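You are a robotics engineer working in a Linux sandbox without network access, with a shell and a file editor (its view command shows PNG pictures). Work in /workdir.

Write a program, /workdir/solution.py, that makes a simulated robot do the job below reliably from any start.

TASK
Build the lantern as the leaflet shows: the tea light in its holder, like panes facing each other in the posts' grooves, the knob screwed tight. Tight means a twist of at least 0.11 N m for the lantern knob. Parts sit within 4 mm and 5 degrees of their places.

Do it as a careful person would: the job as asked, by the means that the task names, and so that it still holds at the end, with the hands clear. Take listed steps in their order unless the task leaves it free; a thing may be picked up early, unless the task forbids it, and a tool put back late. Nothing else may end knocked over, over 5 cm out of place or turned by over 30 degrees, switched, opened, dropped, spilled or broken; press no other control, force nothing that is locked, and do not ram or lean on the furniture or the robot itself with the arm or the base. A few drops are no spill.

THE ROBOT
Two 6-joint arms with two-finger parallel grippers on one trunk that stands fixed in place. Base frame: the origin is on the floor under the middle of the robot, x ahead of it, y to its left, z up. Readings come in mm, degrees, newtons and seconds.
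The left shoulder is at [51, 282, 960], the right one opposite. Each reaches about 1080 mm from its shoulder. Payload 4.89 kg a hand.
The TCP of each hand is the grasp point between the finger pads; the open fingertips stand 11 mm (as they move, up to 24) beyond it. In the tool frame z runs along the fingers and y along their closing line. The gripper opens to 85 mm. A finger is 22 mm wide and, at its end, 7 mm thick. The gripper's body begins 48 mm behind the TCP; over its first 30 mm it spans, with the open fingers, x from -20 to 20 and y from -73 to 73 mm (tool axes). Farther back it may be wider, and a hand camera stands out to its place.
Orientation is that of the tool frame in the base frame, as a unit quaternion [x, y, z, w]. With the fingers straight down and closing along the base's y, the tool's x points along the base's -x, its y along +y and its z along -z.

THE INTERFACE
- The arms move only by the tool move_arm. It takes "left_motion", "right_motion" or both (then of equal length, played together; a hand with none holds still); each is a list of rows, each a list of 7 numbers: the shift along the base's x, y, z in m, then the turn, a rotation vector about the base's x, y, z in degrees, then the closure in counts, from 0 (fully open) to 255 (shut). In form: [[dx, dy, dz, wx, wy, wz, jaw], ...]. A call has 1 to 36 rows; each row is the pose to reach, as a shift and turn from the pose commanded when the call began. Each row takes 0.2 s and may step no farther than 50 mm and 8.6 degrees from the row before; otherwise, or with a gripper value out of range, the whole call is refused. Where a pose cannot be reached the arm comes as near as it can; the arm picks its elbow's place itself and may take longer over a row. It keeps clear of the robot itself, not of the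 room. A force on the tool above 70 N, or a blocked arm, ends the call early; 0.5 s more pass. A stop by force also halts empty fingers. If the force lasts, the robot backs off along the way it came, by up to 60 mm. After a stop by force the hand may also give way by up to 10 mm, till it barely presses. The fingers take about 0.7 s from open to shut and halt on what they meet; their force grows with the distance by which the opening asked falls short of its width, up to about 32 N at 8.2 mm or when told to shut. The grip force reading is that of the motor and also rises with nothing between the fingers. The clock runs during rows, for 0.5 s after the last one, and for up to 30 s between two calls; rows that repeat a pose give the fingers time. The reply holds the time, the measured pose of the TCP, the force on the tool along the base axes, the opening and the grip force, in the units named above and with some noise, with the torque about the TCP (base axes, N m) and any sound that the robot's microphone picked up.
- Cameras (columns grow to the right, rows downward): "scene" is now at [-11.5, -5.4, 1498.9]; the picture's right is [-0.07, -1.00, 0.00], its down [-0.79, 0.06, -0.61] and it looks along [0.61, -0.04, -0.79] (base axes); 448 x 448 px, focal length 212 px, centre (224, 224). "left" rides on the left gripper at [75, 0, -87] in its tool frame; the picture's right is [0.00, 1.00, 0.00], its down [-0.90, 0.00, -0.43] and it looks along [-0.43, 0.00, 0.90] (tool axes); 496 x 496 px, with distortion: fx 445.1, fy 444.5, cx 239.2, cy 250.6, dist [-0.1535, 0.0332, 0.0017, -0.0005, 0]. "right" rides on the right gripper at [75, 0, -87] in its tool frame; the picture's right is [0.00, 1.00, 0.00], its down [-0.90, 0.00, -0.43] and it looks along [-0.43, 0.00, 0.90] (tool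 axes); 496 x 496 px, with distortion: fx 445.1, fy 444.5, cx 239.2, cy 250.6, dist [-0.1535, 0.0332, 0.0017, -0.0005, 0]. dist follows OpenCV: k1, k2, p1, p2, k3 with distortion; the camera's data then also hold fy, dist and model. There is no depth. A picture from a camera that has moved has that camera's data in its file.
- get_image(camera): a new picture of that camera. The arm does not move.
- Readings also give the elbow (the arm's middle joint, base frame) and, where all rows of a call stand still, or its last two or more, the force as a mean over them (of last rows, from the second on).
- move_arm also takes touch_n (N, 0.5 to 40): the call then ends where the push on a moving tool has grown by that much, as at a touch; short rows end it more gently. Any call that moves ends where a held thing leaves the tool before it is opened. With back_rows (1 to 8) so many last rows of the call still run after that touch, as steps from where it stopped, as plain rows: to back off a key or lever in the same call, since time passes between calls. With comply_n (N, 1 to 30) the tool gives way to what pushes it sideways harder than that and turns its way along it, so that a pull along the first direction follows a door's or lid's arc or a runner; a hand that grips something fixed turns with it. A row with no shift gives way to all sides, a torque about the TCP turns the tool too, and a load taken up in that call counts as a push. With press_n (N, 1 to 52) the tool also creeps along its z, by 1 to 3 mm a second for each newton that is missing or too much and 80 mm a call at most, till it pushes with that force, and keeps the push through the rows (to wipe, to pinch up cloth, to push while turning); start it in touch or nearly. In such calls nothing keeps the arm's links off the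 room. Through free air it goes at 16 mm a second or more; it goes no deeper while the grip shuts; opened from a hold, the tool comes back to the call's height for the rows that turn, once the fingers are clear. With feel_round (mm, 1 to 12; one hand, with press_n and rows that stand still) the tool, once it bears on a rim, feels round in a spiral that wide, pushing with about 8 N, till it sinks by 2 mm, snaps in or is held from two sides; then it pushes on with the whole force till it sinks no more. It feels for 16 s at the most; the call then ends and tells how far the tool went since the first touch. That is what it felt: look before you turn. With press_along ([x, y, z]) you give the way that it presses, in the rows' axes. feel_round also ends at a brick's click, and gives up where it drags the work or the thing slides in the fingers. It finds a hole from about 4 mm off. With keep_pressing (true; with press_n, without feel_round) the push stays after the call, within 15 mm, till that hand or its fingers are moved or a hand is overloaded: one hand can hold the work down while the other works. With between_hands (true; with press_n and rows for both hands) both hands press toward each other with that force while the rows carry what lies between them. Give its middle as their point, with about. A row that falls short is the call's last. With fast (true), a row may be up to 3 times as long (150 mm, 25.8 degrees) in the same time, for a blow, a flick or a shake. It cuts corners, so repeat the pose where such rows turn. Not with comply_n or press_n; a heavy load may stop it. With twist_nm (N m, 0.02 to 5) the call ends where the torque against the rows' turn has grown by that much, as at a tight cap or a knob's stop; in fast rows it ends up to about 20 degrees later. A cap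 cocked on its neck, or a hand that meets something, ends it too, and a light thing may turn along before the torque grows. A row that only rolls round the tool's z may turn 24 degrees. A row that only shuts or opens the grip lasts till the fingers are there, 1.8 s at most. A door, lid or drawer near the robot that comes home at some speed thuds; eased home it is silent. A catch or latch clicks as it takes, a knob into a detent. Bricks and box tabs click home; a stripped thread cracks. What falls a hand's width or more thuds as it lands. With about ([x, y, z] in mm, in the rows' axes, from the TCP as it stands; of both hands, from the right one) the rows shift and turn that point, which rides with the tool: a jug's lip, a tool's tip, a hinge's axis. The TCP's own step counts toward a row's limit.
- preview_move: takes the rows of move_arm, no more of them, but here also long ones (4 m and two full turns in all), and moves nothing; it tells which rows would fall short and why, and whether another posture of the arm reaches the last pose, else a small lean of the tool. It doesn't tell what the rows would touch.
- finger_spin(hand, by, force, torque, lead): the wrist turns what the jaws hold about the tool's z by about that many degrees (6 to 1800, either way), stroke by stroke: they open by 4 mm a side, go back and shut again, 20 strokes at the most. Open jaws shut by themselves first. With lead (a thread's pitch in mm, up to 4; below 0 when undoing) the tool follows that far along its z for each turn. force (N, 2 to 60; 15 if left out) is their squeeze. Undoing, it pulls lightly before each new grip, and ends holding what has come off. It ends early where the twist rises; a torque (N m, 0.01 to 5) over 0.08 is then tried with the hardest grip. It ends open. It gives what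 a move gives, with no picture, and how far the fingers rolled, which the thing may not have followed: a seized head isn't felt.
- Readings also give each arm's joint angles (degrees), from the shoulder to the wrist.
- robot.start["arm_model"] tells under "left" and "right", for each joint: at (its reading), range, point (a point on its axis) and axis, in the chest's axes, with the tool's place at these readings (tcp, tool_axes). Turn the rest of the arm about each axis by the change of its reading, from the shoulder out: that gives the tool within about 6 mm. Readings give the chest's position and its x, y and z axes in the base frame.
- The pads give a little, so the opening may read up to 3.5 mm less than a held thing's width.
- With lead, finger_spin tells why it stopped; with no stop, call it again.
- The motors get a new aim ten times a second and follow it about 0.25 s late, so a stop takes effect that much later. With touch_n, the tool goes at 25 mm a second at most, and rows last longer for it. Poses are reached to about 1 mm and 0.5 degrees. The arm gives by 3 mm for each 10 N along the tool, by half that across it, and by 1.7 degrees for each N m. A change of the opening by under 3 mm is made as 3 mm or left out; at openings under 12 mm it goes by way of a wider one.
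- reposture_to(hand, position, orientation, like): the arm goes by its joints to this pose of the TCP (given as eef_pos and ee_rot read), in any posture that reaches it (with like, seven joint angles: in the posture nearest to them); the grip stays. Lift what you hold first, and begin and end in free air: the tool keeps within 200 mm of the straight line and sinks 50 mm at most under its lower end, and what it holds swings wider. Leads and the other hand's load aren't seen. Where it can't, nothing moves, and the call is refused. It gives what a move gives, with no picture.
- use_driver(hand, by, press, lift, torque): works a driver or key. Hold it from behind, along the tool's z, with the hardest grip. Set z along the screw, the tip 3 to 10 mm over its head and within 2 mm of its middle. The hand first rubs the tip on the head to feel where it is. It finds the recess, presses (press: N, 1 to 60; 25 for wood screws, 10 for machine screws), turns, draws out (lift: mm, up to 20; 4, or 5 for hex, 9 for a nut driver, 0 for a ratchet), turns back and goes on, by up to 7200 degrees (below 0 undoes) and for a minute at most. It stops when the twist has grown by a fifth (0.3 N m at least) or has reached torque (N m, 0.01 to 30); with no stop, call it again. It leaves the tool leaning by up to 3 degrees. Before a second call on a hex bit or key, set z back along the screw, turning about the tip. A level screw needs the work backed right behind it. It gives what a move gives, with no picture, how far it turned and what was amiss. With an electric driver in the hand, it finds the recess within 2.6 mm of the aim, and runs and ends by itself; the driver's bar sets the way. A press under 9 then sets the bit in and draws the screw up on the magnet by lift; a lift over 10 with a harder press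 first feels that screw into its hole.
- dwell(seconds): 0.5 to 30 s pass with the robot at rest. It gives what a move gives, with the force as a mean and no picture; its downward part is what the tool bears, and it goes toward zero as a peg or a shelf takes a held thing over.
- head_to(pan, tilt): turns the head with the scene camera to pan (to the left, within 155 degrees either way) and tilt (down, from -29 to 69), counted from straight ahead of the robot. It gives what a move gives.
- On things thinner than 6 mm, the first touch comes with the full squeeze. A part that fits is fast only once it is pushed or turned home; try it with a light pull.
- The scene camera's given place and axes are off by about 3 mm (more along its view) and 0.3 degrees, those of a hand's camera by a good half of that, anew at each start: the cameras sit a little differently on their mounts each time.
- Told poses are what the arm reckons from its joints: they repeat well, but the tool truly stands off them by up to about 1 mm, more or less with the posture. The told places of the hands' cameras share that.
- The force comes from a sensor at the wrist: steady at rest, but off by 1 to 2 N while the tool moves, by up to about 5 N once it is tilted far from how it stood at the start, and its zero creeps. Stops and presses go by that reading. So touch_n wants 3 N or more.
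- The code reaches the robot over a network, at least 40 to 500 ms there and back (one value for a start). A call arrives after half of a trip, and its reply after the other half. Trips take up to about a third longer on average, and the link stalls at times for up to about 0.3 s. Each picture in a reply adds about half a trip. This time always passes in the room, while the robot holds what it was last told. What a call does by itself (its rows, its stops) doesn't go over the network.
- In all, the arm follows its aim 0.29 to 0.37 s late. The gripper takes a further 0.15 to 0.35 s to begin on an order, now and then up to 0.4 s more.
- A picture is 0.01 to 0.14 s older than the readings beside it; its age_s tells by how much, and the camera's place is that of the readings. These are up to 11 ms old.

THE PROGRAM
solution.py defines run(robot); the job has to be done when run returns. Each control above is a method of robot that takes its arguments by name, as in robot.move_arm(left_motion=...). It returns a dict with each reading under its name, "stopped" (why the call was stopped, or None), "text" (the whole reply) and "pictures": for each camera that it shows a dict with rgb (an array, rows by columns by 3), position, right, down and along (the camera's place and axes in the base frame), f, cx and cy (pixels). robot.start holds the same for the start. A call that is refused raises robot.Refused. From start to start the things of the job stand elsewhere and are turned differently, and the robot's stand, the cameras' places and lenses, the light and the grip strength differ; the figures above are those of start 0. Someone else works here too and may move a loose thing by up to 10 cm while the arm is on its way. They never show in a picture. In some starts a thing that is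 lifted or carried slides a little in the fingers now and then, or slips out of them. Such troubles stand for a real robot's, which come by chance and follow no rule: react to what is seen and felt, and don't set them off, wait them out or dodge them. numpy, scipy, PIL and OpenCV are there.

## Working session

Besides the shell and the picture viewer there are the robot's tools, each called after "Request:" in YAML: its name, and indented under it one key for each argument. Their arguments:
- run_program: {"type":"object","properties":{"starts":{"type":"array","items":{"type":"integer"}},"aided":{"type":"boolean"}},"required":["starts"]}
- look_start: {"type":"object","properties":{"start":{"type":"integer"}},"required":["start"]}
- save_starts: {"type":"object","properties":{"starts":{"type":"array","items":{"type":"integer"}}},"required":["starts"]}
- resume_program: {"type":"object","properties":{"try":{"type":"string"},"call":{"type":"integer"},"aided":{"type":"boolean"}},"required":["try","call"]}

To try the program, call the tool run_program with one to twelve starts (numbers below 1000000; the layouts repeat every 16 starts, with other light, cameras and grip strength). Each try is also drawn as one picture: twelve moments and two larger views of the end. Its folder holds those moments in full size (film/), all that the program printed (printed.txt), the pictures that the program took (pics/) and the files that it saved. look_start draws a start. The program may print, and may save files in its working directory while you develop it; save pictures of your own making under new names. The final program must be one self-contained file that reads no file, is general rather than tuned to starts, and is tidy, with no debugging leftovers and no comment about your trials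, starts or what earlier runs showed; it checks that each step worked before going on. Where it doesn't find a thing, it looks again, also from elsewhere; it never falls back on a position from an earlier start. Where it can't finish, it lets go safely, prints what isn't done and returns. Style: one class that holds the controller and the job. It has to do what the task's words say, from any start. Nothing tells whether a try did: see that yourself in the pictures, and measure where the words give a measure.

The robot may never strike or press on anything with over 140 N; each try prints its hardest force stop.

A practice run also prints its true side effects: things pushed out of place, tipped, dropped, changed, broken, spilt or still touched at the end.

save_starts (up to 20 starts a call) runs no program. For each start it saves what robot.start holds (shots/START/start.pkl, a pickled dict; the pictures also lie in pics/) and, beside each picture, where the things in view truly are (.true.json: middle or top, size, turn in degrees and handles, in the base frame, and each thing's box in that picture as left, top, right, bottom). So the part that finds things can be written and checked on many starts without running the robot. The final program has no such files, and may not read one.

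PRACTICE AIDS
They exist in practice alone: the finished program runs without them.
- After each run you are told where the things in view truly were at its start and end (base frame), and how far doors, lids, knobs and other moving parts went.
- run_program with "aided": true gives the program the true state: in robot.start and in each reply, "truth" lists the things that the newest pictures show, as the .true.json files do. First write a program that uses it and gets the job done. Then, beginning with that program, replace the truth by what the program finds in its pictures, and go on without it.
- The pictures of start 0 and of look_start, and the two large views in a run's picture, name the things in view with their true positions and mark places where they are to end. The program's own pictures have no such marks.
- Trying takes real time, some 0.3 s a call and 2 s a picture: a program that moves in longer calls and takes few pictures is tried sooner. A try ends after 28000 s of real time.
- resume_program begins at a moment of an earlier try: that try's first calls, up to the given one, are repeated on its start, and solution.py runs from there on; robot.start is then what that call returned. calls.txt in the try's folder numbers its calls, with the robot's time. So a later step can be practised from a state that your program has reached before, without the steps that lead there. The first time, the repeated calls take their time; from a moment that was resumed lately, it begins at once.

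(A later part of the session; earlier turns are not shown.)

```bash
cd /workdir; cat src/c_plan.py; sed -n 1,230p src/d_job.py
```

```text
# ---------------------------------------------------------------- grasps and routes

PAD = 6.0
LEANS = (0, 8, 16, 24, 32, 40, 48, 60, -10, -20, -30, -40, -50, -60)


def grasp_style(width, opening, points, roll_step, depth):
    """How a part is held, and how deep it sinks into its place.

    The points, best first, are where the pads bear, PAD mm behind the fingertips.
    """
    grasps = []
    for (rank, point), roll, lean in itertools.product(enumerate(points), range(0, 360, roll_step), LEANS):
        tool = turn(roll * Z) @ shift(point) @ pointing(0, lean) @ shift((PAD - tip_reach(width)) * Z)
        grasps.append(Record(tool=tool, lean=lean, cost=4 * rank + (lean if lean >= 0 else 10 - 1.5 * lean)))
    return Record(width=width, opening=opening, grasps=grasps, depth=depth)


PANE_STYLE = grasp_style(3, 26, [(x, 0, PANE - z) for z in (24, 15) for x in (0, 16)], 180,
                         SOCKET_FLOOR + POST - BASE_TOP)
STYLES = {
    "holder": grasp_style(44, 58, [(0, 0, z) for z in (11.5, 13.5, 15.5)], 15, RING_TOP - BASE_TOP),
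    "light": grasp_style(38, 52, [(0, 0, z) for z in (20, 22, 24)], 15, HOLDER - HOLDER_FLOOR),
    "post": grasp_style(18, 34, [(x, 0, POST - z) for z in (30, 45, 60) for x in (0, -4, 4)], 90,
                        BASE_TOP - SOCKET_FLOOR),
    "red pane": PANE_STYLE,
    "blue pane": PANE_STYLE,
    "frame": grasp_style(28, 44, [(0, y, z) for z in (8, 10) for y in (52, -52)], 90, POCKET),
    "roof": grasp_style(36, 54, [(0, 0, CAP_FOOT + z) for z in (7.5, 9.5, 12)], 90, PLUG),
    "knob": grasp_style(28, 44, [(0, 0, 17)], 15, STUD_TOP - CAP_TOP - THREAD),
}


def rack_depth(thing):
    """How deep a loose part stands: posts and panes are in racks, the rest on the bench."""
    return RACK if thing.shape.height > 100 else 0.0


def alike(where, symmetry):
    """The poses in which a part looks the same as in the given one."""
    return [where @ turn(roll * Z) for roll in range(0, 360, symmetry or 15)]


def stance(thing):
    """The pose in which to take a part: upright, or squarely on its side, unless it really rests aslant."""
    if fallen(thing):
        roll = np.degrees(np.arctan2(thing.pose[2, 1], thing.pose[2, 0]))
        return thing.pose @ turn(((roll + 45) % 90 - 45) * Z)
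    return upright(thing.pose) if tilt(thing.pose) < (2 if thing.kind == "roof" else 6) else thing.pose


def strain(hand, tools):
    """A cost for how near the arm comes to its limits at these poses; infinite beyond them.

    The last of its reach costs most, since that is needed to make up for a part that has slid.
    """
    cost = 0.0
    for tool in tools:
        if not reachable(hand, tool):
            return np.inf
        arm = posture(hand, tool)
        reach = np.interp(FULL_STRETCH - arm.stretch, [0, 20, 70], [110, 9, 0])
        cost = max(cost, reach + abs(arm.roll) / 30 + max(0, 940 - arm.height) / 2)
    return cost


def hand_clearance(tool, gaps, obstacles):
    return min(clearance(apply(tool, gripper_skin(round(gap))), obstacles) for gap in gaps)


def shaft_clearance(tool, gaps, obstacles):
    """The least room that the hand has at a pose and on its way straight up from there."""
    room = hand_clearance(tool, gaps, obstacles)
    for height in range(15, 200, 15):
        if room > 0:
            room = min(room, hand_clearance(raised(tool, height), gaps[:1], obstacles) - 1)
    return room


def plan_transfer(thing, targets, obstacles, depth, lean=90):
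    """The easiest hand, grasp and target for taking a part from where it is to one of the targets."""
    style = STYLES[thing.kind]
    start, gaps = stance(thing), (style.opening, style.width)
    picks = []
    for hand, grasp in itertools.product(SIDE, (grasp for grasp in style.grasps if abs(grasp.lean) <= lean)):
        tool = start @ grasp.tool
        picks.append((grasp.cost + strain(hand, [tool, raised(tool, 45)]), hand, grasp.tool))
    best = None
    for cost, hand, grasp in sorted(picks, key=lambda pick: pick[0]):
        if cost >= (best.cost if best else np.inf):
            break
        room = shaft_clearance(start @ grasp, gaps, obstacles)
        if room < 0.8:
            continue
        costs = [cost + 2 * max(0, 8 - room) + norm(turn_between(start, target)) / 60
                 + strain(hand, [target @ grasp, raised(target @ grasp, depth + 8)]) for target in targets]
        for k in np.argsort(costs):
            if costs[k] >= (best.cost if best else np.inf):
                break
            if shaft_clearance(targets[k] @ grasp, gaps, obstacles) > 0.8:
                best = Record(cost=costs[k], hand=hand, grasp=grasp, target=targets[k], depth=depth)
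                break
    return best


def plan_route(hand, start, goal, points, obstacles, lowest):
    """A way up, across and down on which the points (in the tool frame) keep off the obstacles.

    On the way across they also stay above the height `lowest`. A short way may go straight.
    """
    least = min(0.5, *(clearance(apply(end, points), obstacles) - 1 for end in (start, goal)))
    low = max(end[2, 3] + max(0, lowest - apply(end, points)[:, 2].min()) for end in (start, goal))
    ways = [([start, goal], [least])] if norm(goal[:2, 3] - start[:2, 3]) < 30 else []
    for height in np.arange(low, low + 320, 20):
        tops = [drawn_in(hand, raised(end, height - end[2, 3])) for end in (start, goal)]
        ways.append(([start, *tops, goal], [least, 10, least]))
    for corners, margins in ways:
        if all(clearance(apply(drawn_in(hand, tool), points), obstacles) >= margin
               for a, b, margin in zip(corners, corners[1:], margins) for tool in glide(hand, a, b, 18)):
            return corners
    return None


def aimed(attitude, target, distance):
    """The tool's pose with this attitude in which its camera looks straight at a target."""
    camera = attitude @ CAMERA
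    return shift(target - distance * camera[:3, 2] - camera[:3, 3]) @ attitude


def vantages(target, distances):
    """Tool poses from which the hand's camera sees a target from above."""
    for distance, yaw, lean, sway in itertools.product(distances, range(0, 360, 30),
                                                       (-40, -25, -10, 5, 20), (0, -25, 25)):
        yield aimed(pointing(yaw, lean) @ turn(sway * X), target, distance)


def side_vantages(hand, target):
    """Tool poses from which the hand's camera sees a target aslant from the hand's own side, the best first."""
    for distance, yaw in itertools.product((380, 430, 480, 540), (45, 58, 32)):
        yield aimed(pointing(-yaw * SIDE[hand], 35), target, distance)


# ---------------------------------------------------------------- the job

KIT = {"frame": 1, "roof": 1, "holder": 1, "light": 1, "knob": 1, "red pane": 2, "blue pane": 2, "post": 4}
BENCH = Record(centre=np.array([750.0, -100.0]), height=770.0)
TWIST = 0.18
FIRM_SPREAD = np.array([0.8, 0.5, 0.5, 0.3, 1.2, 0.4])
SLID_SPREAD = np.array([5, 0.7, 7, 0.5, 6, 0.5])
BUILT_SPREAD = np.array([0.6, 0.6, 0.2, 0.2, 0.2, 1.0])
SEATED_SPREAD = np.array([1.5, 1.5, 1.5, 0.6, 0.6, 2.0])
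CLOSE_SLACK = (0.12, 0.02)


class LanternBuilder:
    """One hand works at a time; the other is parked, or watches from the side while a part is set in."""

    def __init__(self, robot):
        self.robot = robot
        self.state = robot.start
        self.mount = {hand: np.eye(4) for hand in SIDE}
        self.offset = {hand: np.zeros(3) for hand in SIDE}
        self.aim = {hand: self.told(hand) for hand in SIDE}
        self.jaw = dict.fromkeys(SIDE, 0)
        self.hand = "right"
        self.base = None
        self.kit, self.fixtures = [], []
        self.held, self.grip = None, None
        self.surveyed = False

    # ------------------------------------------------------------ what is known

    def told(self, hand):
        return pose(Rotation.from_quat(self.state[f"{hand}_ee_rot"]).as_matrix(), self.state[f"{hand}_eef_pos"])

    def tool(self):
        """The working hand's pose, corrected by what its camera last saw of the base."""
        return shift(self.offset[self.hand]) @ self.told(self.hand)

    def commanded(self):
        return shift(self.offset[self.hand]) @ self.aim[self.hand]

    def gap(self):
        return self.state[f"{self.hand}_finger_gap"]

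    def holding(self):
        if self.held is None:
            return False
        width = STYLES[self.held.kind].width
        return max(1.0, width - 3.5) < self.gap() < width + 2

    def hand_body(self, hand, whole=True):
        model = gripper(round(self.state[f"{hand}_finger_gap"]))
        return body(model.solids if whole else model.fingers, shift(self.offset[hand]) @ self.told(hand))

    def floor(self):
        return self.base.pose[2, 3] if self.base else BENCH.height

    def parts(self):
        return ([self.base] if self.base else []) + self.kit

    def the(self, kind):
        return next(thing for thing in self.kit if thing.kind == kind)

    def some(self, name, placed):
        """The parts with that word in their kind that are already built in, or that are still loose."""
        return [thing for thing in self.kit if name in thing.kind and thing.placed == placed]

    def bodies(self):
        return self.parts() + self.fixtures

    def obstacles(self, moving=None):
        """What the hand must keep off: other parts, the bench, and what stands behind the board."""
        floor, (x, y) = self.floor(), self.base.pose[:2, 3] if self.base else BENCH.centre
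        back = max([x + 245] + [thing.pose[0, 3] + 30 for thing in self.kit]) - x
        top = min(0.0, apply(moving.pose, moving.shape.skin)[:, 2].min() - floor) if moving else 0.0
        room = [box(600, 900, -100, top if self.surveyed else POST + 15),
                solid(rectangle(100, 900, -20, back + 95), rectangle(100, 900, 280, back + 180))]
        return [other for other in self.bodies() if other is not moving] + [body(room, shift((x, y, floor)))]

    # ------------------------------------------------------------ moving

    def update(self, reply):
        self.state = {**self.state, **reply}
        if self.held:
            self.held.pose = self.tool() @ self.grip
        return reply

    def follow(self, path, **options):
        """Moves the working hand through the poses. Returns why it was stopped, if it was."""
        hand = self.hand
        path = [shift(-self.offset[hand]) @ tool for tool in path]
        for first in range(0, len(path), 22):
            aim, stretch = self.aim[hand], path[first:first + 22]
            rows = [[*(tool[:3, 3] - aim[:3, 3]) / 1000, *turn_between(aim, tool), self.jaw[hand]]
                    for tool in stretch]
            reply = self.update(self.robot.move_arm(**{f"{hand}_motion": np.array(rows).tolist()}, **options))
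            self.aim[hand] = self.told(hand) if reply["stopped"] else stretch[-1]
            if "left the tool" in (reply["stopped"] or ""):
                raise RuntimeError("a part slipped out of the fingers")
            if reply["stopped"]:
                return reply["stopped"]
        return None

    def move(self, *corners, step=40.0):
        """Moves through free air by way of the corners."""
        corners = [self.commanded(), *corners]
        path = [drawn_in(self.hand, tool) for a, b in zip(corners, corners[1:])
                for tool in glide(self.hand, a, b, step)]
        stopped = self.follow(path)
        if stopped or norm(self.tool()[:3, 3] - path[-1][:3, 3]) > 8:
            raise RuntimeError(f"the {self.hand} hand did not get through")

    def lift(self, height, step=8.0):
        self.move(raised(self.commanded(), height), step=step)

    def sink(self, way, force, step):
        """Goes slowly down, and tells whether something was touched on the way."""
        start = self.commanded()
        return self.follow(glide(self.hand, start, raised(start, -way), step), touch_n=force) is not None

    def travel(self, goal):
        points = gripper_skin(round(self.gap()))
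        if self.held:
            points = np.vstack([points, apply(self.grip, self.held.shape.skin)])
        obstacles = self.obstacles(self.held) + [self.hand_body(OTHER[self.hand])]
        corners = plan_route(self.hand, self.commanded(), goal, points, obstacles, self.floor() + 80)
        if corners is None:
            raise RuntimeError(f"there is no free way for the {self.hand} hand")
        self.move(*corners[1:])

    def set_gap(self, gap):
        jaw = round(np.interp(gap, [0, 11.2, 35.2, 60.5, 85], [255, 220, 150, 75, 0]))
        if jaw != self.jaw[self.hand]:
            self.jaw[self.hand] = jaw
            self.follow([self.commanded()])

    @contextmanager
    def other_hand(self):
        """Lets the idle hand stand in as the working one."""
        hand, held = self.hand, self.held
        self.hand, self.held = OTHER[hand], None
        try:
            yield
        finally:
            self.hand, self.held = hand, held

    def use(self, hand):
        """Makes a hand the working one, and parks the other out of its way."""
        self.hand = hand
        with self.other_hand():
            park = shift((430, 430 * SIDE[self.hand], 1100)) @ DOWN
            if norm(self.tool()[:3, 3] - park[:3, 3]) > 10:
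                self.travel(park)
            self.set_gap(85)

    # ------------------------------------------------------------ looking

    def look(self):
        picture = self.update(self.robot.get_image(camera=self.hand))["pictures"][self.hand]
        picture = dict(picture, position=picture["position"] + self.offset[self.hand])
        return make_view(picture, self.mount[self.hand], [self.hand_body(hand, hand != self.hand) for hand in SIDE])

    def look_at(self, target, distances, cost=lambda tool: 0):
        """Takes a picture of a point from the free place that costs least."""
        wish = pointing(0, -10)

        def total(tool):
            return cost(tool) + strain(self.hand, [tool]) + norm(turn_between(wish, tool)) / 10

        for tool in sorted(vantages(target, distances), key=total):
            if reachable(self.hand, tool) and hand_clearance(tool, [85], self.obstacles()) > 12:
                self.travel(tool)
                self.set_gap(85)
                return self.look()
        raise RuntimeError("there is no place to look from")

    def watch(self, thing):
        """Brings the idle hand's camera to where it sees a part and the base from the side."""
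        busy = body([drum(135, -400, 30)], self.commanded())
        with self.other_hand():
            for tool in side_vantages(self.hand, (middle(thing) + middle(self.base)) / 2):
                if reachable(self.hand, tool) and hand_clearance(tool, [85], self.obstacles() + [busy]) > 15:
                    self.travel(tool)
                    break

    def look_twice(self, near):
        """Pictures from both hands, set right by the base and by what is built on it.

        They also tell how far the working hand, near a point, is off its told place.
        """
        with self.other_hand():
            side = self.look()
        own = self.look()
        told = own.camera
        built = [thing for kind in ("post", "frame", "roof") for thing in self.some(kind, True)]
        register(side, [self.base] + built, self.bodies(), [1, 1, 1, 0.05, 0.05, 0.1])
        refine([own, side], [(thing, BUILT_SPREAD, None) for thing in built], [self.base], self.bodies(), (0.6, 0.05))
        self.offset[self.hand] += apply(own.camera @ inverse(told), near) - near
        self.update({})
        for view in (own, side):
            view.told = view.camera @ inverse(view.mount)
        return [own, side]

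    # ------------------------------------------------------------ finding the parts

    def find_base(self):
        views = []
        for x, y in ((0, 0), (80, -150), (-80, 150), (0, -300), (80, 100)):
            views.append(self.look_at(np.r_[BENCH.centre + (x, y), BENCH.height], [460]))
            found = detect(views, "base", 1, [], [], BENCH.height, BENCH.centre, (250, 350))
            if found and found[0].merit > 1.1:
                self.base = found[0]
                self.base.pose = min(alike(self.base.pose, 90), key=lambda where: -where[0, 0])
                self.fixtures = [body([box(77, 40, 0, 22), box(40, 77, 0, 22)], self.base.pose)]
                return
        raise RuntimeError("the base was not found")

    def calibrate(self):
        """Looks at the base from all round, to learn how the camera sits on the working hand."""
        views, tools = [], []

        def sameness(tool):
            return -min([norm(turn_between(tool, other)) for other in tools] + [65])

        for distance in (300, 260, 330, 260, 300, 260):
            views.append(self.look_at(apply(self.base.pose, BASE_TOP * Z), [distance, distance + 50], sameness))
            tools.append(self.tool())
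        seen = part("base", self.base.pose)
        search(views[:1], seen, [], np.array([4, 4, 3, 0.3, 0.3, 1]))
        for view in views[1:]:
            register(view, [seen], [], [3, 3, 3, 0.1, 0.1, 0.4])
```

```bash
cd /workdir; sed -n 230,610p src/d_job.py
```

```text
            register(view, [seen], [], [3, 3, 3, 0.1, 0.1, 0.4])
        for _ in range(2):
            self.mount[self.hand] = self.mount[self.hand] @ refine(
                views, [(seen, [5, 5, 5, 0.3, 0.3, 1], None)], [], [], (0.2, 0.03), (2, 0.25))
            for view in views:
                view.mount = self.mount[self.hand]
        if edge_support(views, seen, []) < FAIR_FIT:
            raise RuntimeError(f"the {self.hand} camera could not be calibrated")
        return seen

    def missing(self):
        counts = {kind: count - sum(thing.kind == kind for thing in self.kit) for kind, count in KIT.items()}
        return {kind: count for kind, count in counts.items() if count}

    def take_stock(self, views):
        for kind, count in self.missing().items():
            self.kit += detect(views, kind, count, self.parts(), self.fixtures, self.floor(),
                               self.base.pose[:2, 3] + (40, 0), (260, 480))

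    def survey(self):
        """Calibrates both cameras and finds the parts of the kit."""
        self.use("left")
        self.use("right")
        self.find_base()
        views = []
        for hand, spots in (("right", ((50, 0), (50, -170), (50, -330), (170, -230))),
                            ("left", ((50, 130), (50, 290)))):
            self.use(hand)
            seen = self.calibrate()
            if hand == "right":
                self.base.pose = seen.pose
            self.offset[hand] += middle(self.base) - middle(seen)
            views += [self.look_at(self.base.pose[:3, 3] + (*spot, 0), [430]) for spot in spots]
        self.take_stock(views)
        for spot in itertools.product((110, -30), (250, 0, -280), (0,)):
            if self.missing():
                self.use("left" if spot[1] > 0 else "right")
                views.append(self.look_at(self.base.pose[:3, 3] + spot, [380]))
                self.take_stock(views)
        if self.missing():
            raise RuntimeError(f"not found: {', '.join(self.missing())}")
        for thing in self.kit:
            if rack_depth(thing):
                settle(views, thing, self.bodies() + racks(self.kit, self.floor()), loose_spread(thing) * CLOSER)
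            thing.home = stance(thing)
        self.fixtures += racks(self.kit, self.floor())
        self.surveyed = True

    def sight(self, thing, share):
        """Looks at a loose part once more, and follows it if it is still about where it was."""
        seen = part(thing.kind, thing.pose)
        others = [other for other in self.bodies() if other is not thing]
        spread = loose_spread(thing) * (share, share, 0.1 * share, 1, 1, share)
        if settle([self.look()], seen, others, spread, CLOSE_SLACK) < FAIR_FIT:
            raise RuntimeError(f"the {thing.kind} is not where it was")
        thing.pose = seen.pose

    def ledges(self, thing):
        """The heights of the base and of what is built on it, if a part may have dropped onto them."""
        if thing.pose[2, 3] < self.floor() + 10 or norm(thing.pose[:2, 3] - self.base.pose[:2, 3]) > 160:
            return []
        tops = [apply(other.pose, other.shape.height * Z)[2] for other in [self.base] + self.some("", True)]
        return sorted({tops[0], max(tops)})

    def look_past(self, spot, others):
        """Takes a picture of a spot from where the other parts hide little of it."""
        def cost(tool):
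            eye = (tool @ CAMERA)[:3, 3]
            return 3 * hidden(eye, spot + circle(50, 0, 8), others).sum() + norm(eye - spot) / 10

        return self.look_at(spot, [380, 500], cost)

    def find_again(self, thing):
        """Looks for a part that is no longer where it was, first nearby and then all round."""
        self.use(self.hand)
        views, others = [], [other for other in self.parts() if other is not thing]
        ledges, last = self.ledges(thing), np.r_[thing.pose[:2, 3], self.floor()]
        rise = (ledges[-1] - self.floor()) / 2 if ledges else 0
        nearby = [(0, 0, rise), (-40, 70, rise), (40, -70, rise)]
        for spot in last + np.vstack([nearby, circle(160, 0, 8) @ turn(90 * Z)[:3, :3]]):
            views.append(self.look_past(spot, others))
            places = [(self.floor(), spot[:2], (200, 200))] + [(z, self.base.pose[:2, 3], (66, 66)) for z in ledges]
            found = [match for rest in resting_poses(thing.kind) for place in places if len(views) > 1
                     for match in detect(views[-3:], thing.kind, 1, others, self.fixtures, *place, rest)]
            if found:
                thing.pose = max(found, key=lambda match: match.merit).pose
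                if thing.kind == "post" and fallen(thing):
                    thing.pose = min(thing.pose, end_for_end(thing),
                                     key=lambda where: norm(where[:3, 3] - thing.home[:3, 3]))
                return
        raise RuntimeError(f"the {thing.kind} is lost")

    def locate(self, thing, target):
        """Finds a part that was let go: at the target if it was over it, or else on the bench."""
        if norm(thing.pose[:2, 3] - target[:2, 3]) < 10:
            views = self.look_twice(middle(thing))
            spread = SEATED_SPREAD if target[2, 3] > self.floor() + 3 else loose_spread(thing)
            for guess in (thing.pose, target):
                thing.pose = guess
                if settle(views, thing, self.bodies(), spread, CLOSE_SLACK) > FAIR_FIT:
                    tell_sides(views, thing, self.bodies())
                    return
        self.find_again(thing)

    # ------------------------------------------------------------ carrying a part

    def take(self, thing, plan):
        """Takes hold of a part and lifts it."""
        opening = STYLES[thing.kind].opening
        self.use(plan.hand)
        self.set_gap(opening)
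        tips = apply(stance(thing) @ plan.grasp, gripper_skin(opening))[:, 2].min()
        above = apply(thing.pose, thing.shape.skin)[:, 2].max() - tips + 8
        for height, share in ((above + 50, 1.0), (above, 0.5)):
            self.travel(drawn_in(self.hand, raised(stance(thing) @ plan.grasp, height)))
            self.sight(thing, share)
        if thing.pose[2, 3] < self.floor() + 3 and not fallen(thing) and not sits(thing, thing.home):
            thing.home = stance(thing)
        self.move(raised(stance(thing) @ plan.grasp, above))
        if self.sink(above, 5, step=3.0):
            raise RuntimeError(f"the fingers met something on their way to the {thing.kind}")
        self.sight(thing, 0.3)
        self.set_gap(0)
        error = inverse(self.tool()) @ thing.pose @ plan.grasp
        self.held, self.grip = thing, shift(error[:3, 3] * (1, 0, 1)) @ inverse(plan.grasp)
        if not self.holding():
            raise RuntimeError(f"the fingers missed the {thing.kind}")
        self.lift(35)

    def check_grip(self):
        """Measures how the held part lies in the fingers, for it may have slid."""
        thing = self.held
        views = self.look_twice(thing.pose[:3, 3])
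        tool = self.tool()
        pads, best = tool @ shift(8 * Z), None
        for spread in (FIRM_SPREAD, SLID_SPREAD, SLID_SPREAD * (2.5, 1, 2.5, 1, 2.5, 1)):
            thing.pose = tool @ self.grip
            search(views, thing, self.bodies(), spread, pads)
            refine([Record(**vars(view)) for view in views], [(thing, FIRM_SPREAD, pads)], [], self.bodies(),
                   CLOSE_SLACK)
            fit = Record(support=edge_support(views, thing, self.bodies()), grip=inverse(tool) @ thing.pose)
            if best is None or fit.support > best.support + 0.03:
                best = fit
            if best.support > 0.93:
                break
        if best.support < FAIR_FIT or not self.holding():
            raise RuntimeError(f"the {thing.kind} is not well in the fingers")
        self.grip = best.grip
        self.update({})
        return best.support

    def hover(self, wanted):
        """Brings the held part to a pose as exactly as the arm can."""
        goal = wanted @ inverse(self.grip)
        for _ in range(4):
            self.move(raised(goal, 3), goal, step=15.0)
            miss = wanted[:3, 3] - self.held.pose[:3, 3]
            if norm(miss[:2]) < 0.5:
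                break
            goal = shift(0.6 * miss) @ goal
        if norm(miss[:2]) > 1.5:
            raise RuntimeError(f"the {self.hand} hand does not reach the place")

    def lower(self, target, depth):
        """Lowers the held part, slowly at the mouth and at the seat, till it bears."""
        for height, step in ((depth - 7, 1.0), (10, 4.0), (-7, 1.0)):
            way = self.held.pose[2, 3] - target[2, 3] - height
            if way > 0.5 and self.sink(way, 4 + step / 2, step):
                break

    def insert(self, target, depth):
        """Sets the held part into its place, trying round about it if it catches on the rim."""
        self.use(self.hand)
        self.travel(drawn_in(self.hand, raised(target, depth + 28) @ inverse(self.grip)))
        self.watch(self.held)
        self.check_grip()
        self.move(raised(target, depth + 12) @ inverse(self.grip), step=15.0)
        self.check_grip()
        for miss in np.vstack([np.zeros((2, 3)), circle(0.9, 0, 4), circle(1.8, 0, 6)]):
            self.hover(shift(miss) @ raised(target, depth + 4))
            self.lower(target, depth)
            self.check_grip()
            height = self.held.pose[2, 3] - target[2, 3]
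            if height < np.clip(depth / 2, 2, 3):
                return
            self.lift(depth + 6 - height)
        raise RuntimeError(f"the {self.held.kind} would not go in")

    def set_back(self):
        """Returns a part that is still held to where it stood, or else sets it on what is below it."""
        with suppress(RuntimeError):
            if self.holding():
                self.insert(self.held.home, rack_depth(self.held))
                return
        with suppress(RuntimeError):
            if self.holding():
                self.sink(self.held.pose[2, 3] - self.floor() + 15, 5, step=3.0)

    def carry(self, thing, plan):
        """Takes a part to the plan's target, lets go, and finds out where it then is."""
        try:
            self.take(thing, plan)
            self.insert(plan.target, plan.depth)
        except RuntimeError as trouble:
            print(f"Starting on the {thing.kind} again: {trouble}.")
            self.set_back()
        self.held = None
        self.set_gap(STYLES[thing.kind].opening)
        self.lift(50, step=15.0)
        self.locate(thing, plan.target)

    # ------------------------------------------------------------ choosing the ways

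    def slots(self, thing):
        """The places where such a part can stand: where it or its like stood."""
        return [other.home for other in self.kit if other.shape.height == thing.shape.height]

    def easiest_way(self, thing, targets, slots):
        """The cost of the easiest way to the targets and its first leg: straight there, or to one of the slots."""
        obstacles, depth = self.obstacles(thing), STYLES[thing.kind].depth
        direct = plan_transfer(thing, targets, obstacles, depth)
        cost = direct.cost if direct else 1000
        ways = [Record(cost=cost, plan=direct, awkward=cost > 90)]
        for slot in slots if cost > 60 else []:
            clear = [other for other in obstacles if norm(other.pose[:3, 3] - slot[:3, 3]) > 5]
            stops = alike(slot, 90 if thing.kind == "post" else thing.shape.symmetry)
            first = plan_transfer(thing, stops, clear, rack_depth(thing))
            second = first and plan_transfer(part(thing.kind, first.target), targets, clear, depth)
            if second:
                ways.append(Record(cost=20 + first.cost + second.cost, plan=first, awkward=True))
        return min(ways, key=lambda way: way.cost)

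    def bring(self, thing, targets):
        """Brings a part to one of the targets. After a mishap it begins anew from where the part is."""
        for _ in range(7):
            free = [slot for slot in self.slots(thing)
                    if all(norm(other.pose[:3, 3] - slot[:3, 3]) > 10 for other in self.kit)]
            way = self.easiest_way(thing, targets, free)
            if way.plan:
                self.carry(thing, way.plan)
            elif thing.kind == "post" and fallen(thing):
                thing.pose = end_for_end(thing)
            else:
                raise RuntimeError(f"the {thing.kind} is out of reach")
            if any(sits(thing, target) for target in targets):
                return
        raise RuntimeError(f"the {thing.kind} could not be set in")

    def fit(self, thing, targets):
        self.bring(thing, targets)
        thing.placed = True

    def assign(self, things, places, allowed=lambda order: True):
        """Pairs parts with places (each a list of poses) so that the hands have the easiest work.

        The far side comes first. Awkward parts wait till others have left their slots free.
        """
        ways = [[self.easiest_way(thing, targets, self.slots(thing)) for targets in places] for thing in things]
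        orders = filter(allowed, itertools.permutations(range(len(places))))
        order = min(orders, key=lambda order: sum(row[k].cost for row, k in zip(ways, order)))
        turns = sorted(range(len(things)), key=lambda n: (ways[n][order[n]].awkward, -places[order[n]][0][0, 3]))
        return [(things[n], order[n]) for n in turns]

    # ------------------------------------------------------------ the leaflet's steps

    def set_holder(self):
        self.fit(self.the("holder"), alike(raised(self.base.pose, BASE_TOP), 0))

    def set_light(self):
        self.fit(self.the("light"), alike(raised(self.base.pose, BASE_TOP + HOLDER_FLOOR), 0))

    def bring_knob_near(self):
        """Moves the knob to where another part stood, if the built lantern would bar the way to it."""
        knob, style = self.the("knob"), STYLES["knob"]
        roof = part("roof", raised(self.base.pose, SOCKET_FLOOR + POST - POCKET + FRAME - PLUG))
        obstacles = self.obstacles(knob) + [roof, body([box(66, 66, 0, SOCKET_FLOOR + POST)], self.base.pose)]
        targets = alike(raised(roof.pose, CAP_TOP + THREAD), 0)

        def cost(where):
            plan = plan_transfer(part("knob", where), targets, obstacles, style.depth)
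            return plan.cost if plan else 1000

        spot = min((thing.home for thing in self.some("", True)), key=cost)
        if cost(knob.pose) > cost(spot) + 25:
            self.bring(knob, alike(spot, 0))

    def set_posts(self):
        self.bring_knob_near()
        places = [[self.base.pose @ shift(socket + SOCKET_FLOOR * Z) @ turn(90 * k * Z)]
                  for k, socket in enumerate(SOCKETS)]
        for post, k in self.assign(self.some("post", False), places):
            self.fit(post, places[k])

    def post_tops(self):
        """The tops of the placed posts, in the order of the sockets."""
        tops = [apply(post.pose, POST * Z) for post in self.some("post", True)]
        return np.array([min(tops, key=lambda top: norm(top - socket)) for socket in apply(self.base.pose, SOCKETS)])

    def pane_place(self, side):
        a, b = self.post_tops()[[side, (side + 1) % 4]]
        yaw = np.degrees(np.arctan2(b[1] - a[1], b[0] - a[0]))
        return alike(shift(np.r_[(a + b)[:2] / 2, self.floor() + BASE_TOP]) @ turn(yaw * Z), 180)

    def set_panes(self):
        panes = sorted(self.some("pane", False), key=lambda pane: pane.kind)
        places = [self.pane_place(side) for side in range(4)]
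        for pane, side in self.assign(panes, places, lambda order: (order[0] - order[1]) % 2 == 0):
            self.fit(pane, self.pane_place(side))

    def set_frame(self):
        centre = np.r_[self.post_tops().mean(0)[:2], self.floor() + SOCKET_FLOOR + POST - POCKET]
        self.fit(self.the("frame"), alike(pose(self.base.pose[:3, :3], centre), 90))

    def set_roof(self):
        self.fit(self.the("roof"), alike(raised(upright(self.the("frame").pose), FRAME - PLUG), 90))

    def set_knob(self):
        self.fit(self.the("knob"), alike(raised(upright(self.the("roof").pose), CAP_TOP + THREAD), 0))

    def knob_height(self):
        """How far the knob stands above its seat on the roof."""
        knob = self.the("knob")
        views = self.look_twice(middle(knob))
        if settle(views, knob, self.bodies(), np.array([1, 1, 1.5, 0.3, 0.3, 1e-3]), CLOSE_SLACK) < FAIR_FIT:
            raise RuntimeError("the knob is not seen on its stud")
        return (inverse(self.the("roof").pose) @ knob.pose)[2, 3] - CAP_TOP

    def spin(self, degrees):
        """Turns the knob with the fingers. Tells whether the twist rose to that of a tight knob."""
        reply = self.update(self.robot.finger_spin(hand=self.hand, by=degrees, force=15, torque=TWIST,
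                                                   lead=PITCH * float(np.sign(degrees))))
        self.aim[self.hand] = self.told(self.hand)
        self.jaw[self.hand] = None
        self.set_gap(STYLES["knob"].opening)
        return "torque asked for" in (reply["stopped"] or "")

    def tighten_knob(self):
        """Screws the knob down till it is on its seat and has twice running resisted the full twist."""
        knob, roof = self.the("knob"), self.the("roof")
        plan = plan_transfer(knob, [stance(knob)], self.obstacles(knob), 0, lean=0)
        if plan is None:
            raise RuntimeError("the knob is out of reach")
        self.use(plan.hand)
        self.set_gap(STYLES["knob"].opening)
        self.travel(drawn_in(self.hand, raised(stance(knob) @ plan.grasp, 45)))
        self.watch(knob)
        self.knob_height()
        stops, square = 0, roof.pose
        for _ in range(12):
            self.move(stance(knob) @ plan.grasp, step=9.0)
            resisted = self.spin(540)
            seated = self.knob_height() < 1.5
            if resisted and not seated:
                self.spin(-300)
            stops = stops + 1 if resisted and seated else 0
            if stops == 2:
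                break
        self.lift(60, step=15.0)
        if stops < 2:
            raise RuntimeError("the knob did not come tight")
        self.knob_height()
        if not sits(roof, square):
            raise RuntimeError("the roof has turned with the knob")

    def build(self):
        steps = [("finding the parts", self.survey), ("the holder", self.set_holder),
                 ("the tea light", self.set_light), ("the posts", self.set_posts), ("the panes", self.set_panes),
                 ("the top frame", self.set_frame), ("the roof", self.set_roof), ("the knob", self.set_knob),
                 ("tightening the knob", self.tighten_knob)]
        try:
            while steps:
                steps[0][1]()
                steps.pop(0)
            print("The lantern is built.")
        except (RuntimeError, self.robot.Refused) as trouble:
            print(f"Stopped, as {trouble}. Not done: {', '.join(name for name, _ in steps)}.")
        for hand in (OTHER[self.hand], self.hand):
            with suppress(RuntimeError, self.robot.Refused):
                self.use(hand)
```

```bash
cd /workdir; cat src/z_dev.py; cat e9.py; cat e10.py; ls runs | tail -12
```

```text
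import pickle, time, traceback
np.set_printoptions(suppress=True, precision=2, linewidth=170)
def show(T): return np.r_[T[:3,3],Rotation.from_matrix(T[:3,:3]).as_euler('xyz',degrees=True)].round(2)
T0 = time.time()
def LOG(*a):
    with open('log.txt','a') as f: print(*a, file=f)
class Counting:
    def __init__(self, robot, count=0): self.r = robot; self.count = count; self.start = robot.start; self.Refused = robot.Refused
    def __getattr__(self, name):
        def call(**k):
            self.count += 1
            reply = getattr(self.r, name)(**k)
            heard = [l for l in reply['text'].split('\n') if 'sound' in l or 'heard' in l]
            if heard or (reply.get('stopped') and 'as much as was asked' not in reply['stopped']): LOG('   !!', self.count, reply.get('stopped'), heard)
            return reply
        return call
_settle = settle
def settle(*a, **k):
    settle.last = _settle(*a, **k); return settle.last
class Dev(LanternBuilder):
    n = 0
    def note(self, *a): LOG(f"[{self.state['clock']:.0f}] c{self.robot.count} v{self.n}", *a)
    def mark(self, name):
        pickle.dump(self.snapshot(), open(name + '.pkl', 'wb')); self.note('== mark', name, 'real', round(time.time() - T0))
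    def snapshot(self):
        return dict(hand=self.hand, mount=dict(self.mount), offset={k: v.copy() for k, v in self.offset.items()}, base=self.base and self.base.pose,
                    kit=[(t.kind, t.pose, t.home, t.placed) for t in self.kit], fixtures=[([s.corners for s in f.solids], f.pose) for f in self.fixtures],
                    held=next((k for k, t in enumerate(self.kit) if t is self.held), None), grip=self.grip, aim=dict(self.aim), jaw=dict(self.jaw),
                    state={k: v for k, v in self.state.items() if k != 'pictures'}, count=self.robot.count, surveyed=self.surveyed)
    def look(self):
        v = super().look()
        self.n += 1
        d = self.snapshot(); d['picture'] = self.state['pictures'][self.hand]
        pickle.dump(d, open(f'v{self.n:03d}.pkl', 'wb'))
        return v
    def look_twice(self, near):
        o = self.offset[self.hand].copy(); r = super().look_twice(near); self.doff = self.offset[self.hand] - o; return r
    def sight(self, thing, share):
        p = thing.pose
        try: super().sight(thing, share)
        finally: self.note('sight', thing.kind, round(settle.last, 2), show(thing.pose) - show(p))
    def take(self, thing, plan):
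        self.mark(f'take{self.robot.count:03d}')
        self.note('plan', thing.kind, plan.hand, round(plan.cost), show(thing.pose @ plan.grasp), show(plan.target))
        self.target = plan.target
        try: super().take(thing, plan)
        finally: self.note('gap', self.gap(), self.state[self.hand + '_gripper_force'], self.state[self.hand + '_eef_pos'])
    def check_grip(self):
        g = self.grip; s = None
        try: s = super().check_grip(); return s
        finally: self.note('grip', s and round(s, 2), show(shift(-8 * Z) @ self.grip @ inverse(g) @ shift(8 * Z)), 'off', self.doff, 'at', show(inverse(self.target) @ self.tool() @ self.grip))
    def insert(self, target, depth):
        self.target = target; super().insert(target, depth)
    def lower(self, target, depth):
        a = self.held.pose[:3, 3] - target[:3, 3]; super().lower(target, depth)
        self.note('tap from', a, 'to', self.held.pose[:3, 3] - target[:3, 3], self.state[self.hand + '_ft_force'])
    def set_back(self):
        self.note('MISHAP', traceback.format_exc().strip().split('\n')[-1], self.gap(), self.state[self.hand + '_eef_pos']); self.mark(f'mishap{self.robot.count:03d}'); super().set_back()
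    def find_again(self, thing):
        p = thing.pose; super().find_again(thing); self.note('FOUND', thing.kind, show(thing.pose), 'moved', thing.pose[:3, 3] - p[:3, 3])
    def locate(self, thing, target):
        super().locate(thing, target); self.note('placed', thing.kind, round(settle.last, 2), show(inverse(target) @ thing.pose))
    def knob_height(self):
        h = None
        try: h = super().knob_height(); return h
        finally: self.note('knob', h and round(h, 2), round(settle.last, 2), 'roof', show(inverse(self.base.pose) @ self.the('roof').pose))
    def spin(self, d):
        r = super().spin(d); self.note('spin', self.state.get('fingers rolled'), r); return r
def marked(name):
    def step(self): getattr(LanternBuilder, name)(self); self.mark(name)
    setattr(Dev, name, step)
for _n in ('survey','set_holder','set_light','set_posts','set_panes','set_frame','set_roof','set_knob','tighten_knob'): marked(_n)
def restore(b, d):
    if isinstance(d, str): d = pickle.load(open(d, 'rb'))
    b.state = {**d['state'], **b.state}; b.hand=d['hand']; b.mount=dict(d['mount']); b.offset={k:v.copy() for k,v in d['offset'].items()}; b.aim=dict(d['aim']); b.jaw=dict(d['jaw'])
    b.base=part('base',d['base']) if d['base'] is not None else None
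    if 'kit' not in d: d['kit']=[(k,p,p,False) for k,p in d['loose']]+[(k,p,p,True) for k,p in d['placed']]
    b.kit=[part(k,p) for k,p,_,_ in d['kit']]
    for t,(_,_,h,p) in zip(b.kit,d['kit']): t.home=h; t.placed=p
    b.fixtures=[body([solid(c) for c in cs],p) for cs,p in d['fixtures']]
    b.held=b.kit[d['held']] if d['held'] is not None else None; b.grip=d['grip']; b.surveyed=d.get('surveyed',True)
    if hasattr(b.robot,'count'): b.robot.count=d.get('count',0)
    return b
class Dropper(Dev):
    drops = []
    def insert(self, target, depth):
        if self.drops and self.drops[0][0] in self.held.kind and target[2, 3] > self.floor() + 3:
            _, x, y = self.drops.pop(0)
            self.travel(drawn_in(self.hand, shift((x, y, 0)) @ raised(target, depth + 28) @ inverse(self.grip)))
            kind, held = self.held.kind, self.held
            self.held = None; self.set_gap(STYLES[kind].opening); self.follow([self.commanded()] * 4); self.set_gap(0); self.held = held
            self.note('DROPPED', kind, x, y)
            raise RuntimeError('dropped for the test')
        super().insert(target, depth)
class Tumbler(Dev):
    drop = None
    def insert(self, target, depth):
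        if self.drop is not None:
            where, self.drop = self.drop, None
            self.travel(drawn_in(self.hand, where @ inverse(self.grip)))
            held = self.held
            self.held = None; self.set_gap(STYLES[held.kind].opening); self.follow([self.commanded()] * 6); self.set_gap(0); self.held = held
            self.note('DROPPED', held.kind)
            raise RuntimeError('dropped for the test')
        super().insert(target, depth)
def run(robot):
    b = Tumbler(Counting(robot)); b.survey()
    r = np.random.default_rng(int(np.asarray(robot.start['pictures']['scene']['rgb']).sum()))
    for kind in ('knob', 'knob', 'light', 'holder', 'knob'):
        t = b.the(kind); home = t.home
        b.drop = shift(b.base.pose[:3, 3] + (r.uniform(-20, 40), r.uniform(-110, -95), r.uniform(60, 110))) @ turn(r.uniform(-25, 25) * X) @ turn(r.uniform(-25, 0) * Y) @ pose(home[:3, :3])
        try: b.bring(t, alike(home, 0)); print(kind, 'back')
        except RuntimeError as e: print('FAILED', kind, e)
    b.mark('end')
018_start95
018_start97
019_start92
020_start92
021_start92
022_start87
022_start92
022_start93
022_start95
023_start89
023_start94
023_start95
```

```bash
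cd /workdir; cat runs/023_start95/log.txt | cut -c1-220 | tail -90; ls runs/023_start95; cat runs/023_start95/printed.txt | tail -20
```

```text
[307] c176 v68 placed knob 0.74 [ 0.19 -1.07 -9.12  0.53 -0.68 -0.07]
[307] c176 v68 == mark take176 real 400
[307] c176 v68 plan knob right 8 [ 876.38 -128.21  794.42 -179.9     8.85 -165.05] [ 879.67 -126.48  768.88    0.      0.    -30.  ]
[314] c179 v69 sight knob 0.86 [ 0.04 -0.09 -0.32  0.37 -0.32  0.  ]
[315] c181 v70 sight knob 0.85 [ 0.44  0.03 -0.12 -0.16  0.05  0.  ]
[319] c184 v71 sight knob 0.82 [-0.22  0.15 -0.03 -0.32  0.1   0.  ]
[323] c186 v71 gap 28.2 26.5 [878.0, -128.2, 829.6]
[328] c190 v73 grip 0.74 [-0.49 -1.12  0.11  0.18 -0.54 -0.17] off [0.04 0.   0.  ] at [ 1.7  -0.68 32.92  0.23 -0.51 -0.  ]
[330] c193 v75 grip 0.73 [-0.4   0.02  0.63 -0.08 -0.27 -0.18] off [0.29 0.   0.01] at [ 0.7   0.4  16.95  0.27 -0.23  0.19]
[337] c196 v75 tap from [ 0.01 -0.    8.95] to [ 0.21  0.1  -6.75] [0.1, 0.0, 0.0]
[337] c198 v77 grip 0.71 [ 0.64 -0.06 -0.49 -0.19  0.69  0.36] off [ 0.1  -0.    0.01] at [-0.55 -0.46 -6.36 -0.05  0.43 -0.15]
[341] c202 v79 placed knob 0.76 [-0.36 -1.56 -9.07  0.51 -0.26 -0.14]
[341] c202 v79 == mark take202 real 450
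[341] c202 v79 plan knob right 8 [ 875.89 -128.48  794.48  179.82    8.54 -165.17] [ 879.67 -126.48  768.88    0.      0.    -30.  ]
[347] c205 v80 sight knob 0.86 [ 0.25  0.03 -0.19  0.28 -0.28  0.  ]
[348] c207 v81 sight knob 0.88 [ 0.47  0.03 -0.1   0.21 -0.48  0.  ]
[352] c210 v82 sight knob 0.79 [-0.2   0.07 -0.09  0.12  0.3   0.  ]
[355] c212 v82 gap 28.2 27.3 [876.7, -128.0, 829.4]
[360] c216 v84 grip 0.74 [-0.31 -1.08  0.12 -0.05  0.65  0.08] off [0.17 0.   0.01] at [ 0.87 -0.83 33.21 -0.43  0.52 -0.21]
[362] c219 v86 grip 0.76 [-0.4  -0.16  0.29 -0.02 -0.68 -0.13] off [-0.15 -0.   -0.01] at [ 0.12  0.22 16.7   0.4  -0.41 -0.09]
[369] c222 v86 tap from [-0.03 -0.01  9.37] to [-0.03  0.09 -6.83] [-0.6, -0.1, -0.1]
[369] c224 v88 grip 0.73 [-0.08  0.13  0.07  0.01 -0.41  0.  ] off [ 0.06 -0.    0.  ] at [ 0.09  0.38 -6.87  0.33 -0.25 -0.09]
[373] c228 v90 placed knob 0.77 [ 1.71 -1.45 -9.18  0.69 -0.77 -0.09]
[373] c228 v90 == mark take228 real 499
[373] c228 v90 plan knob right 8 [ 877.41 -129.36  794.35 -179.94    9.03 -165.07] [ 880.45 -127.14  759.55    0.      0.    -29.65]
[379] c231 v91 sight knob 0.86 [ 0.45  0.22 -0.15  0.41 -0.05 -0.01]
[380] c233 v92 sight knob 0.9 [ 0.    0.02 -0.12  0.07 -0.23  0.  ]
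[384] c236 v93 sight knob 0.79 [-0.16 -0.03 -0.11 -0.16  0.56  0.  ]
[388] c238 v93 gap 28.2 26.5 [878.9, -129.2, 829.3]
   !! 240 None ['heard: thud']
[395] c242 v93 DROPPED knob
[395] c242 v93 MISHAP RuntimeError: dropped for the test 0.0 [717.4, -207.0, 889.0]
[395] c242 v93 == mark mishap242 real 525
[405] c249 v95 FOUND knob [ 742.46 -204.06  761.31   -0.42   -0.16    0.  ] moved [ 19.45   0.22 -92.95]
[405] c249 v95 placed knob 0.56 [ -81.86 -135.12    1.76   -0.42   -0.16   29.65]
[405] c249 v95 == mark take249 real 538
[405] c249 v95 plan knob right 13 [ 742.37 -203.81  796.19 -179.84   -0.42  -90.  ] [ 880.45 -127.14  759.55    0.      0.    -74.65]
[416] c252 v96 sight knob 0.39 [0. 0. 0. 0. 0. 0.]
[416] c252 v96 gap 43.5 0.0 [742.4, -204.4, 869.9]
[416] c252 v96 MISHAP RuntimeError: the knob is not where it was 43.5 [742.4, -204.4, 869.9]
[416] c252 v96 == mark mishap252 real 547
[426] c258 v98 FOUND knob [ 759.74 -198.76  780.22   48.26   86.86 -114.07] moved [17.28  5.31 18.91]
[426] c258 v98 placed knob 0.92 [  37.12 -135.36   20.67   48.26   86.86  -39.41]
[426] c258 v98 == mark take258 real 561
[426] c258 v98 plan light right 5 [ 745.51 -236.1   805.51  179.69   -0.64 -105.  ] [ 745.21 -236.44  768.82    0.      0.    -15.  ]
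[435] c261 v99 sight light 0.99 [ 1.72 -1.98 -0.61  0.28 -0.36  0.  ]
[437] c263 v100 sight light 0.94 [-0.08  0.14 -0.23 -0.11 -0.27  0.  ]
[441] c266 v101 sight light 0.88 [-0.01  0.06 -0.01 -0.18  0.27  0.  ]
[445] c268 v101 gap 37.8 26.3 [747.1, -238.3, 840.1]
[452] c272 v101 DROPPED light
[452] c272 v101 MISHAP RuntimeError: dropped for the test 0.0 [710.8, -186.0, 867.6]
[452] c272 v101 == mark mishap272 real 592
[464] c279 v103 FOUND light [ 688.58 -239.13  787.7    92.65   83.84  -29.38] moved [-23.86 -42.53 -44.55]
[464] c279 v103 placed light 0.95 [-54.01 -17.25  18.88  92.65  83.84 -14.38]
[464] c279 v103 == mark take279 real 609
[464] c279 v103 plan light right 67 [ 670.89 -264.9   799.88  171.71  -41.99   63.52] [ 745.21 -236.44  768.82    0.      0.     90.  ]
[477] c283 v104 sight light 0.93 [-0.27  0.52  0.14 -2.85  3.93 -2.97]
[478] c285 v105 sight light 0.91 [-0.28  0.1   0.14  4.22 -1.63  4.34]
[483] c288 v106 sight light 0.89 [ 0.2   0.09 -0.07 -1.89 -3.63 -2.11]
[487] c290 v106 gap 37.8 26.7 [671.6, -265.1, 835.0]
[501] c295 v108 grip 0.91 [ 0.96 -0.14 -0.11  0.06  0.02 -0.18] off [ 0.51 -0.08  0.35] at [-0.96 -0.07 40.11 -0.15 -0.07  0.  ]
[503] c298 v110 grip 0.91 [ 0.33 -0.07 -0.2  -0.02 -0.27 -0.14] off [0.24 0.06 0.1 ] at [-0.66 -0.01 26.79 -0.42 -0.66  0.12]
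[512] c303 v110 tap from [ 0.36  0.09 15.66] to [ 0.5  -0.17  6.88] [0.1, 0.6, -0.2]
[512] c305 v112 grip 0.91 [  6.78   0.15  -2.16  -0.77 -33.56   0.49] off [ 0.01 -0.   -0.4 ] at [  7.59  -0.1   10.56   0.66 -33.69  -0.01]
[521] c309 v112 tap from [-0.11  0.22 16.  ] to [-1.01  0.42  1.9 ] [0.3, 0.4, 0.6]
[521] c311 v114 grip 0.84 [ 0.55 -0.17  1.2   0.08  1.1   0.12] off [-0.06 -0.04 -0.08] at [-0.37  0.87  0.56 -0.39  1.23 -0.03]
[525] c315 v116 placed light 0.88 [-0.34  0.79  0.47 -0.64  1.39 -0.04]
[525] c315 v116 == mark take315 real 703
[525] c315 v116 plan holder right 5 [ 618.25  -20.18  796.18 -179.44    0.26 -150.  ] [618.49 -20.35 768.77   0.     0.     0.  ]
[537] c319 v117 sight holder 0.98 [-0.15  0.54 -0.4   0.11  0.18  0.  ]
[538] c321 v118 sight holder 0.94 [ 0.02  0.   -0.02  0.35 -0.05 -0.  ]
[541] c324 v119 sight holder 0.95 [-0.22 -0.12  0.01  0.08  0.08  0.  ]
[545] c326 v119 gap 44.2 26.2 [619.0, -20.3, 830.6]
[553] c330 v119 DROPPED holder
[553] c330 v119 MISHAP RuntimeError: dropped for the test 0.0 [759.9, -209.4, 875.3]
[553] c330 v119 == mark mishap330 real 735
[564] c337 v121 FOUND holder [ 859.59 -142.08  768.79    0.21   -1.27    0.  ] moved [ 95.37  69.11 -79.56]
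[564] c337 v121 placed holder 0.28 [ 241.09 -121.74    0.01    0.21   -1.27   -0.  ]
[564] c337 v121 == mark take337 real 748
[564] c337 v121 plan holder right 5 [ 858.98 -142.19  796.18 -179.87    1.28 -165.  ] [618.49 -20.35 768.77   0.     0.     0.  ]
[570] c340 v122 sight holder 0.92 [-0.68  0.06 -0.27 -0.25  0.67  0.01]
[572] c342 v123 sight holder 0.95 [-0.3   0.31 -0.12  0.07  0.3  -0.01]
[575] c345 v124 sight holder 0.96 [ 0.19 -0.16  0.01 -0.08 -0.09  0.01]
[579] c347 v124 gap 42.2 26.6 [858.8, -142.7, 830.3]
[586] c351 v126 grip 0.88 [ 0.44 -1.25  0.37  0.12 -0.31 -0.13] off [ 0.   -0.54 -0.03] at [ 0.93 -2.12 31.04  0.19 -0.3   0.06]
[588] c354 v128 grip 0.9 [-0.03  0.13 -0.34  0.14  0.39  0.11] off [-0.    0.36  0.01] at [ 0.8  -0.   16.2  -0.05  0.04 -0.05]
[594] c357 v128 tap from [-0.  -0.1  7.9] to [-0.3 -0.1 -0.2] [-0.7, -0.6, 1.1]
[594] c359 v130 grip 0.89 [-0.11  0.11 -0.07 -0.02 -0.14  0.05] off [ 0.  -0.1 -0. ] at [-0.19 -0.04 -0.14  0.01 -0.09 -0.1 ]
[598] c363 v132 placed holder 0.88 [-0.29  0.06  0.12  0.04  0.02 -0.1 ]
[598] c363 v132 == mark end real 797
calls.txt
end.pkl
film
film.png
log.txt
mishap065.pkl
mishap242.pkl
mishap252.pkl
mishap272.pkl
mishap330.pkl
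pics
printed.txt
solution.py
survey.pkl
take050.pkl
take072.pkl
take098.pkl
take124.pkl
take150.pkl
take176.pkl
take202.pkl
take228.pkl
take249.pkl
take258.pkl
take279.pkl
take315.pkl
take337.pkl
v001.pkl
v002.pkl
v003.pkl
v004.pkl
v005.pkl
v006.pkl
v007.pkl
v008.pkl
v009.pkl
v010.pkl
v011.pkl
v012.pkl
v013.pkl
v014.pkl
v015.pkl
v016.pkl
v017.pkl
v018.pkl
v019.pkl
v020.pkl
v021.pkl
v022.pkl
v023.pkl
v024.pkl
v025.pkl
v026.pkl
v027.pkl
v028.pkl
v029.pkl
v030.pkl
v031.pkl
v032.pkl
v033.pkl
v034.pkl
v035.pkl
v036.pkl
v037.pkl
v038.pkl
v039.pkl
v040.pkl
v041.pkl
v042.pkl
v043.pkl
v044.pkl
v045.pkl
v046.pkl
v047.pkl
v048.pkl
v049.pkl
v050.pkl
v051.pkl
v052.pkl
v053.pkl
v054.pkl
v055.pkl
v056.pkl
v057.pkl
v058.pkl
v059.pkl
v060.pkl
v061.pkl
v062.pkl
v063.pkl
v064.pkl
v065.pkl
v066.pkl
v067.pkl
v068.pkl
v069.pkl
v070.pkl
v071.pkl
v072.pkl
v073.pkl
v074.pkl
v075.pkl
v076.pkl
v077.pkl
v078.pkl
v079.pkl
v080.pkl
v081.pkl
v082.pkl
v083.pkl
v084.pkl
v085.pkl
v086.pkl
v087.pkl
v088.pkl
v089.pkl
v090.pkl
v091.pkl
v092.pkl
v093.pkl
v094.pkl
v095.pkl
v096.pkl
v097.pkl
v098.pkl
v099.pkl
v100.pkl
v101.pkl
v102.pkl
v103.pkl
v104.pkl
v105.pkl
v106.pkl
v107.pkl
v108.pkl
v109.pkl
v110.pkl
v111.pkl
v112.pkl
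v113.pkl
v114.pkl
v115.pkl
v116.pkl
v117.pkl
v118.pkl
v119.pkl
v120.pkl
v121.pkl
v122.pkl
v123.pkl
v124.pkl
v125.pkl
v126.pkl
v127.pkl
v128.pkl
v129.pkl
v130.pkl
v131.pkl
v132.pkl
Starting on the knob again: dropped for the test.
FAILED knob the knob could not be set in
Starting on the knob again: dropped for the test.
Starting on the knob again: the knob is not where it was.
FAILED knob the knob is out of reach
Starting on the light again: dropped for the test.
light back
Starting on the holder again: dropped for the test.
holder back
FAILED knob the knob is out of reach
```

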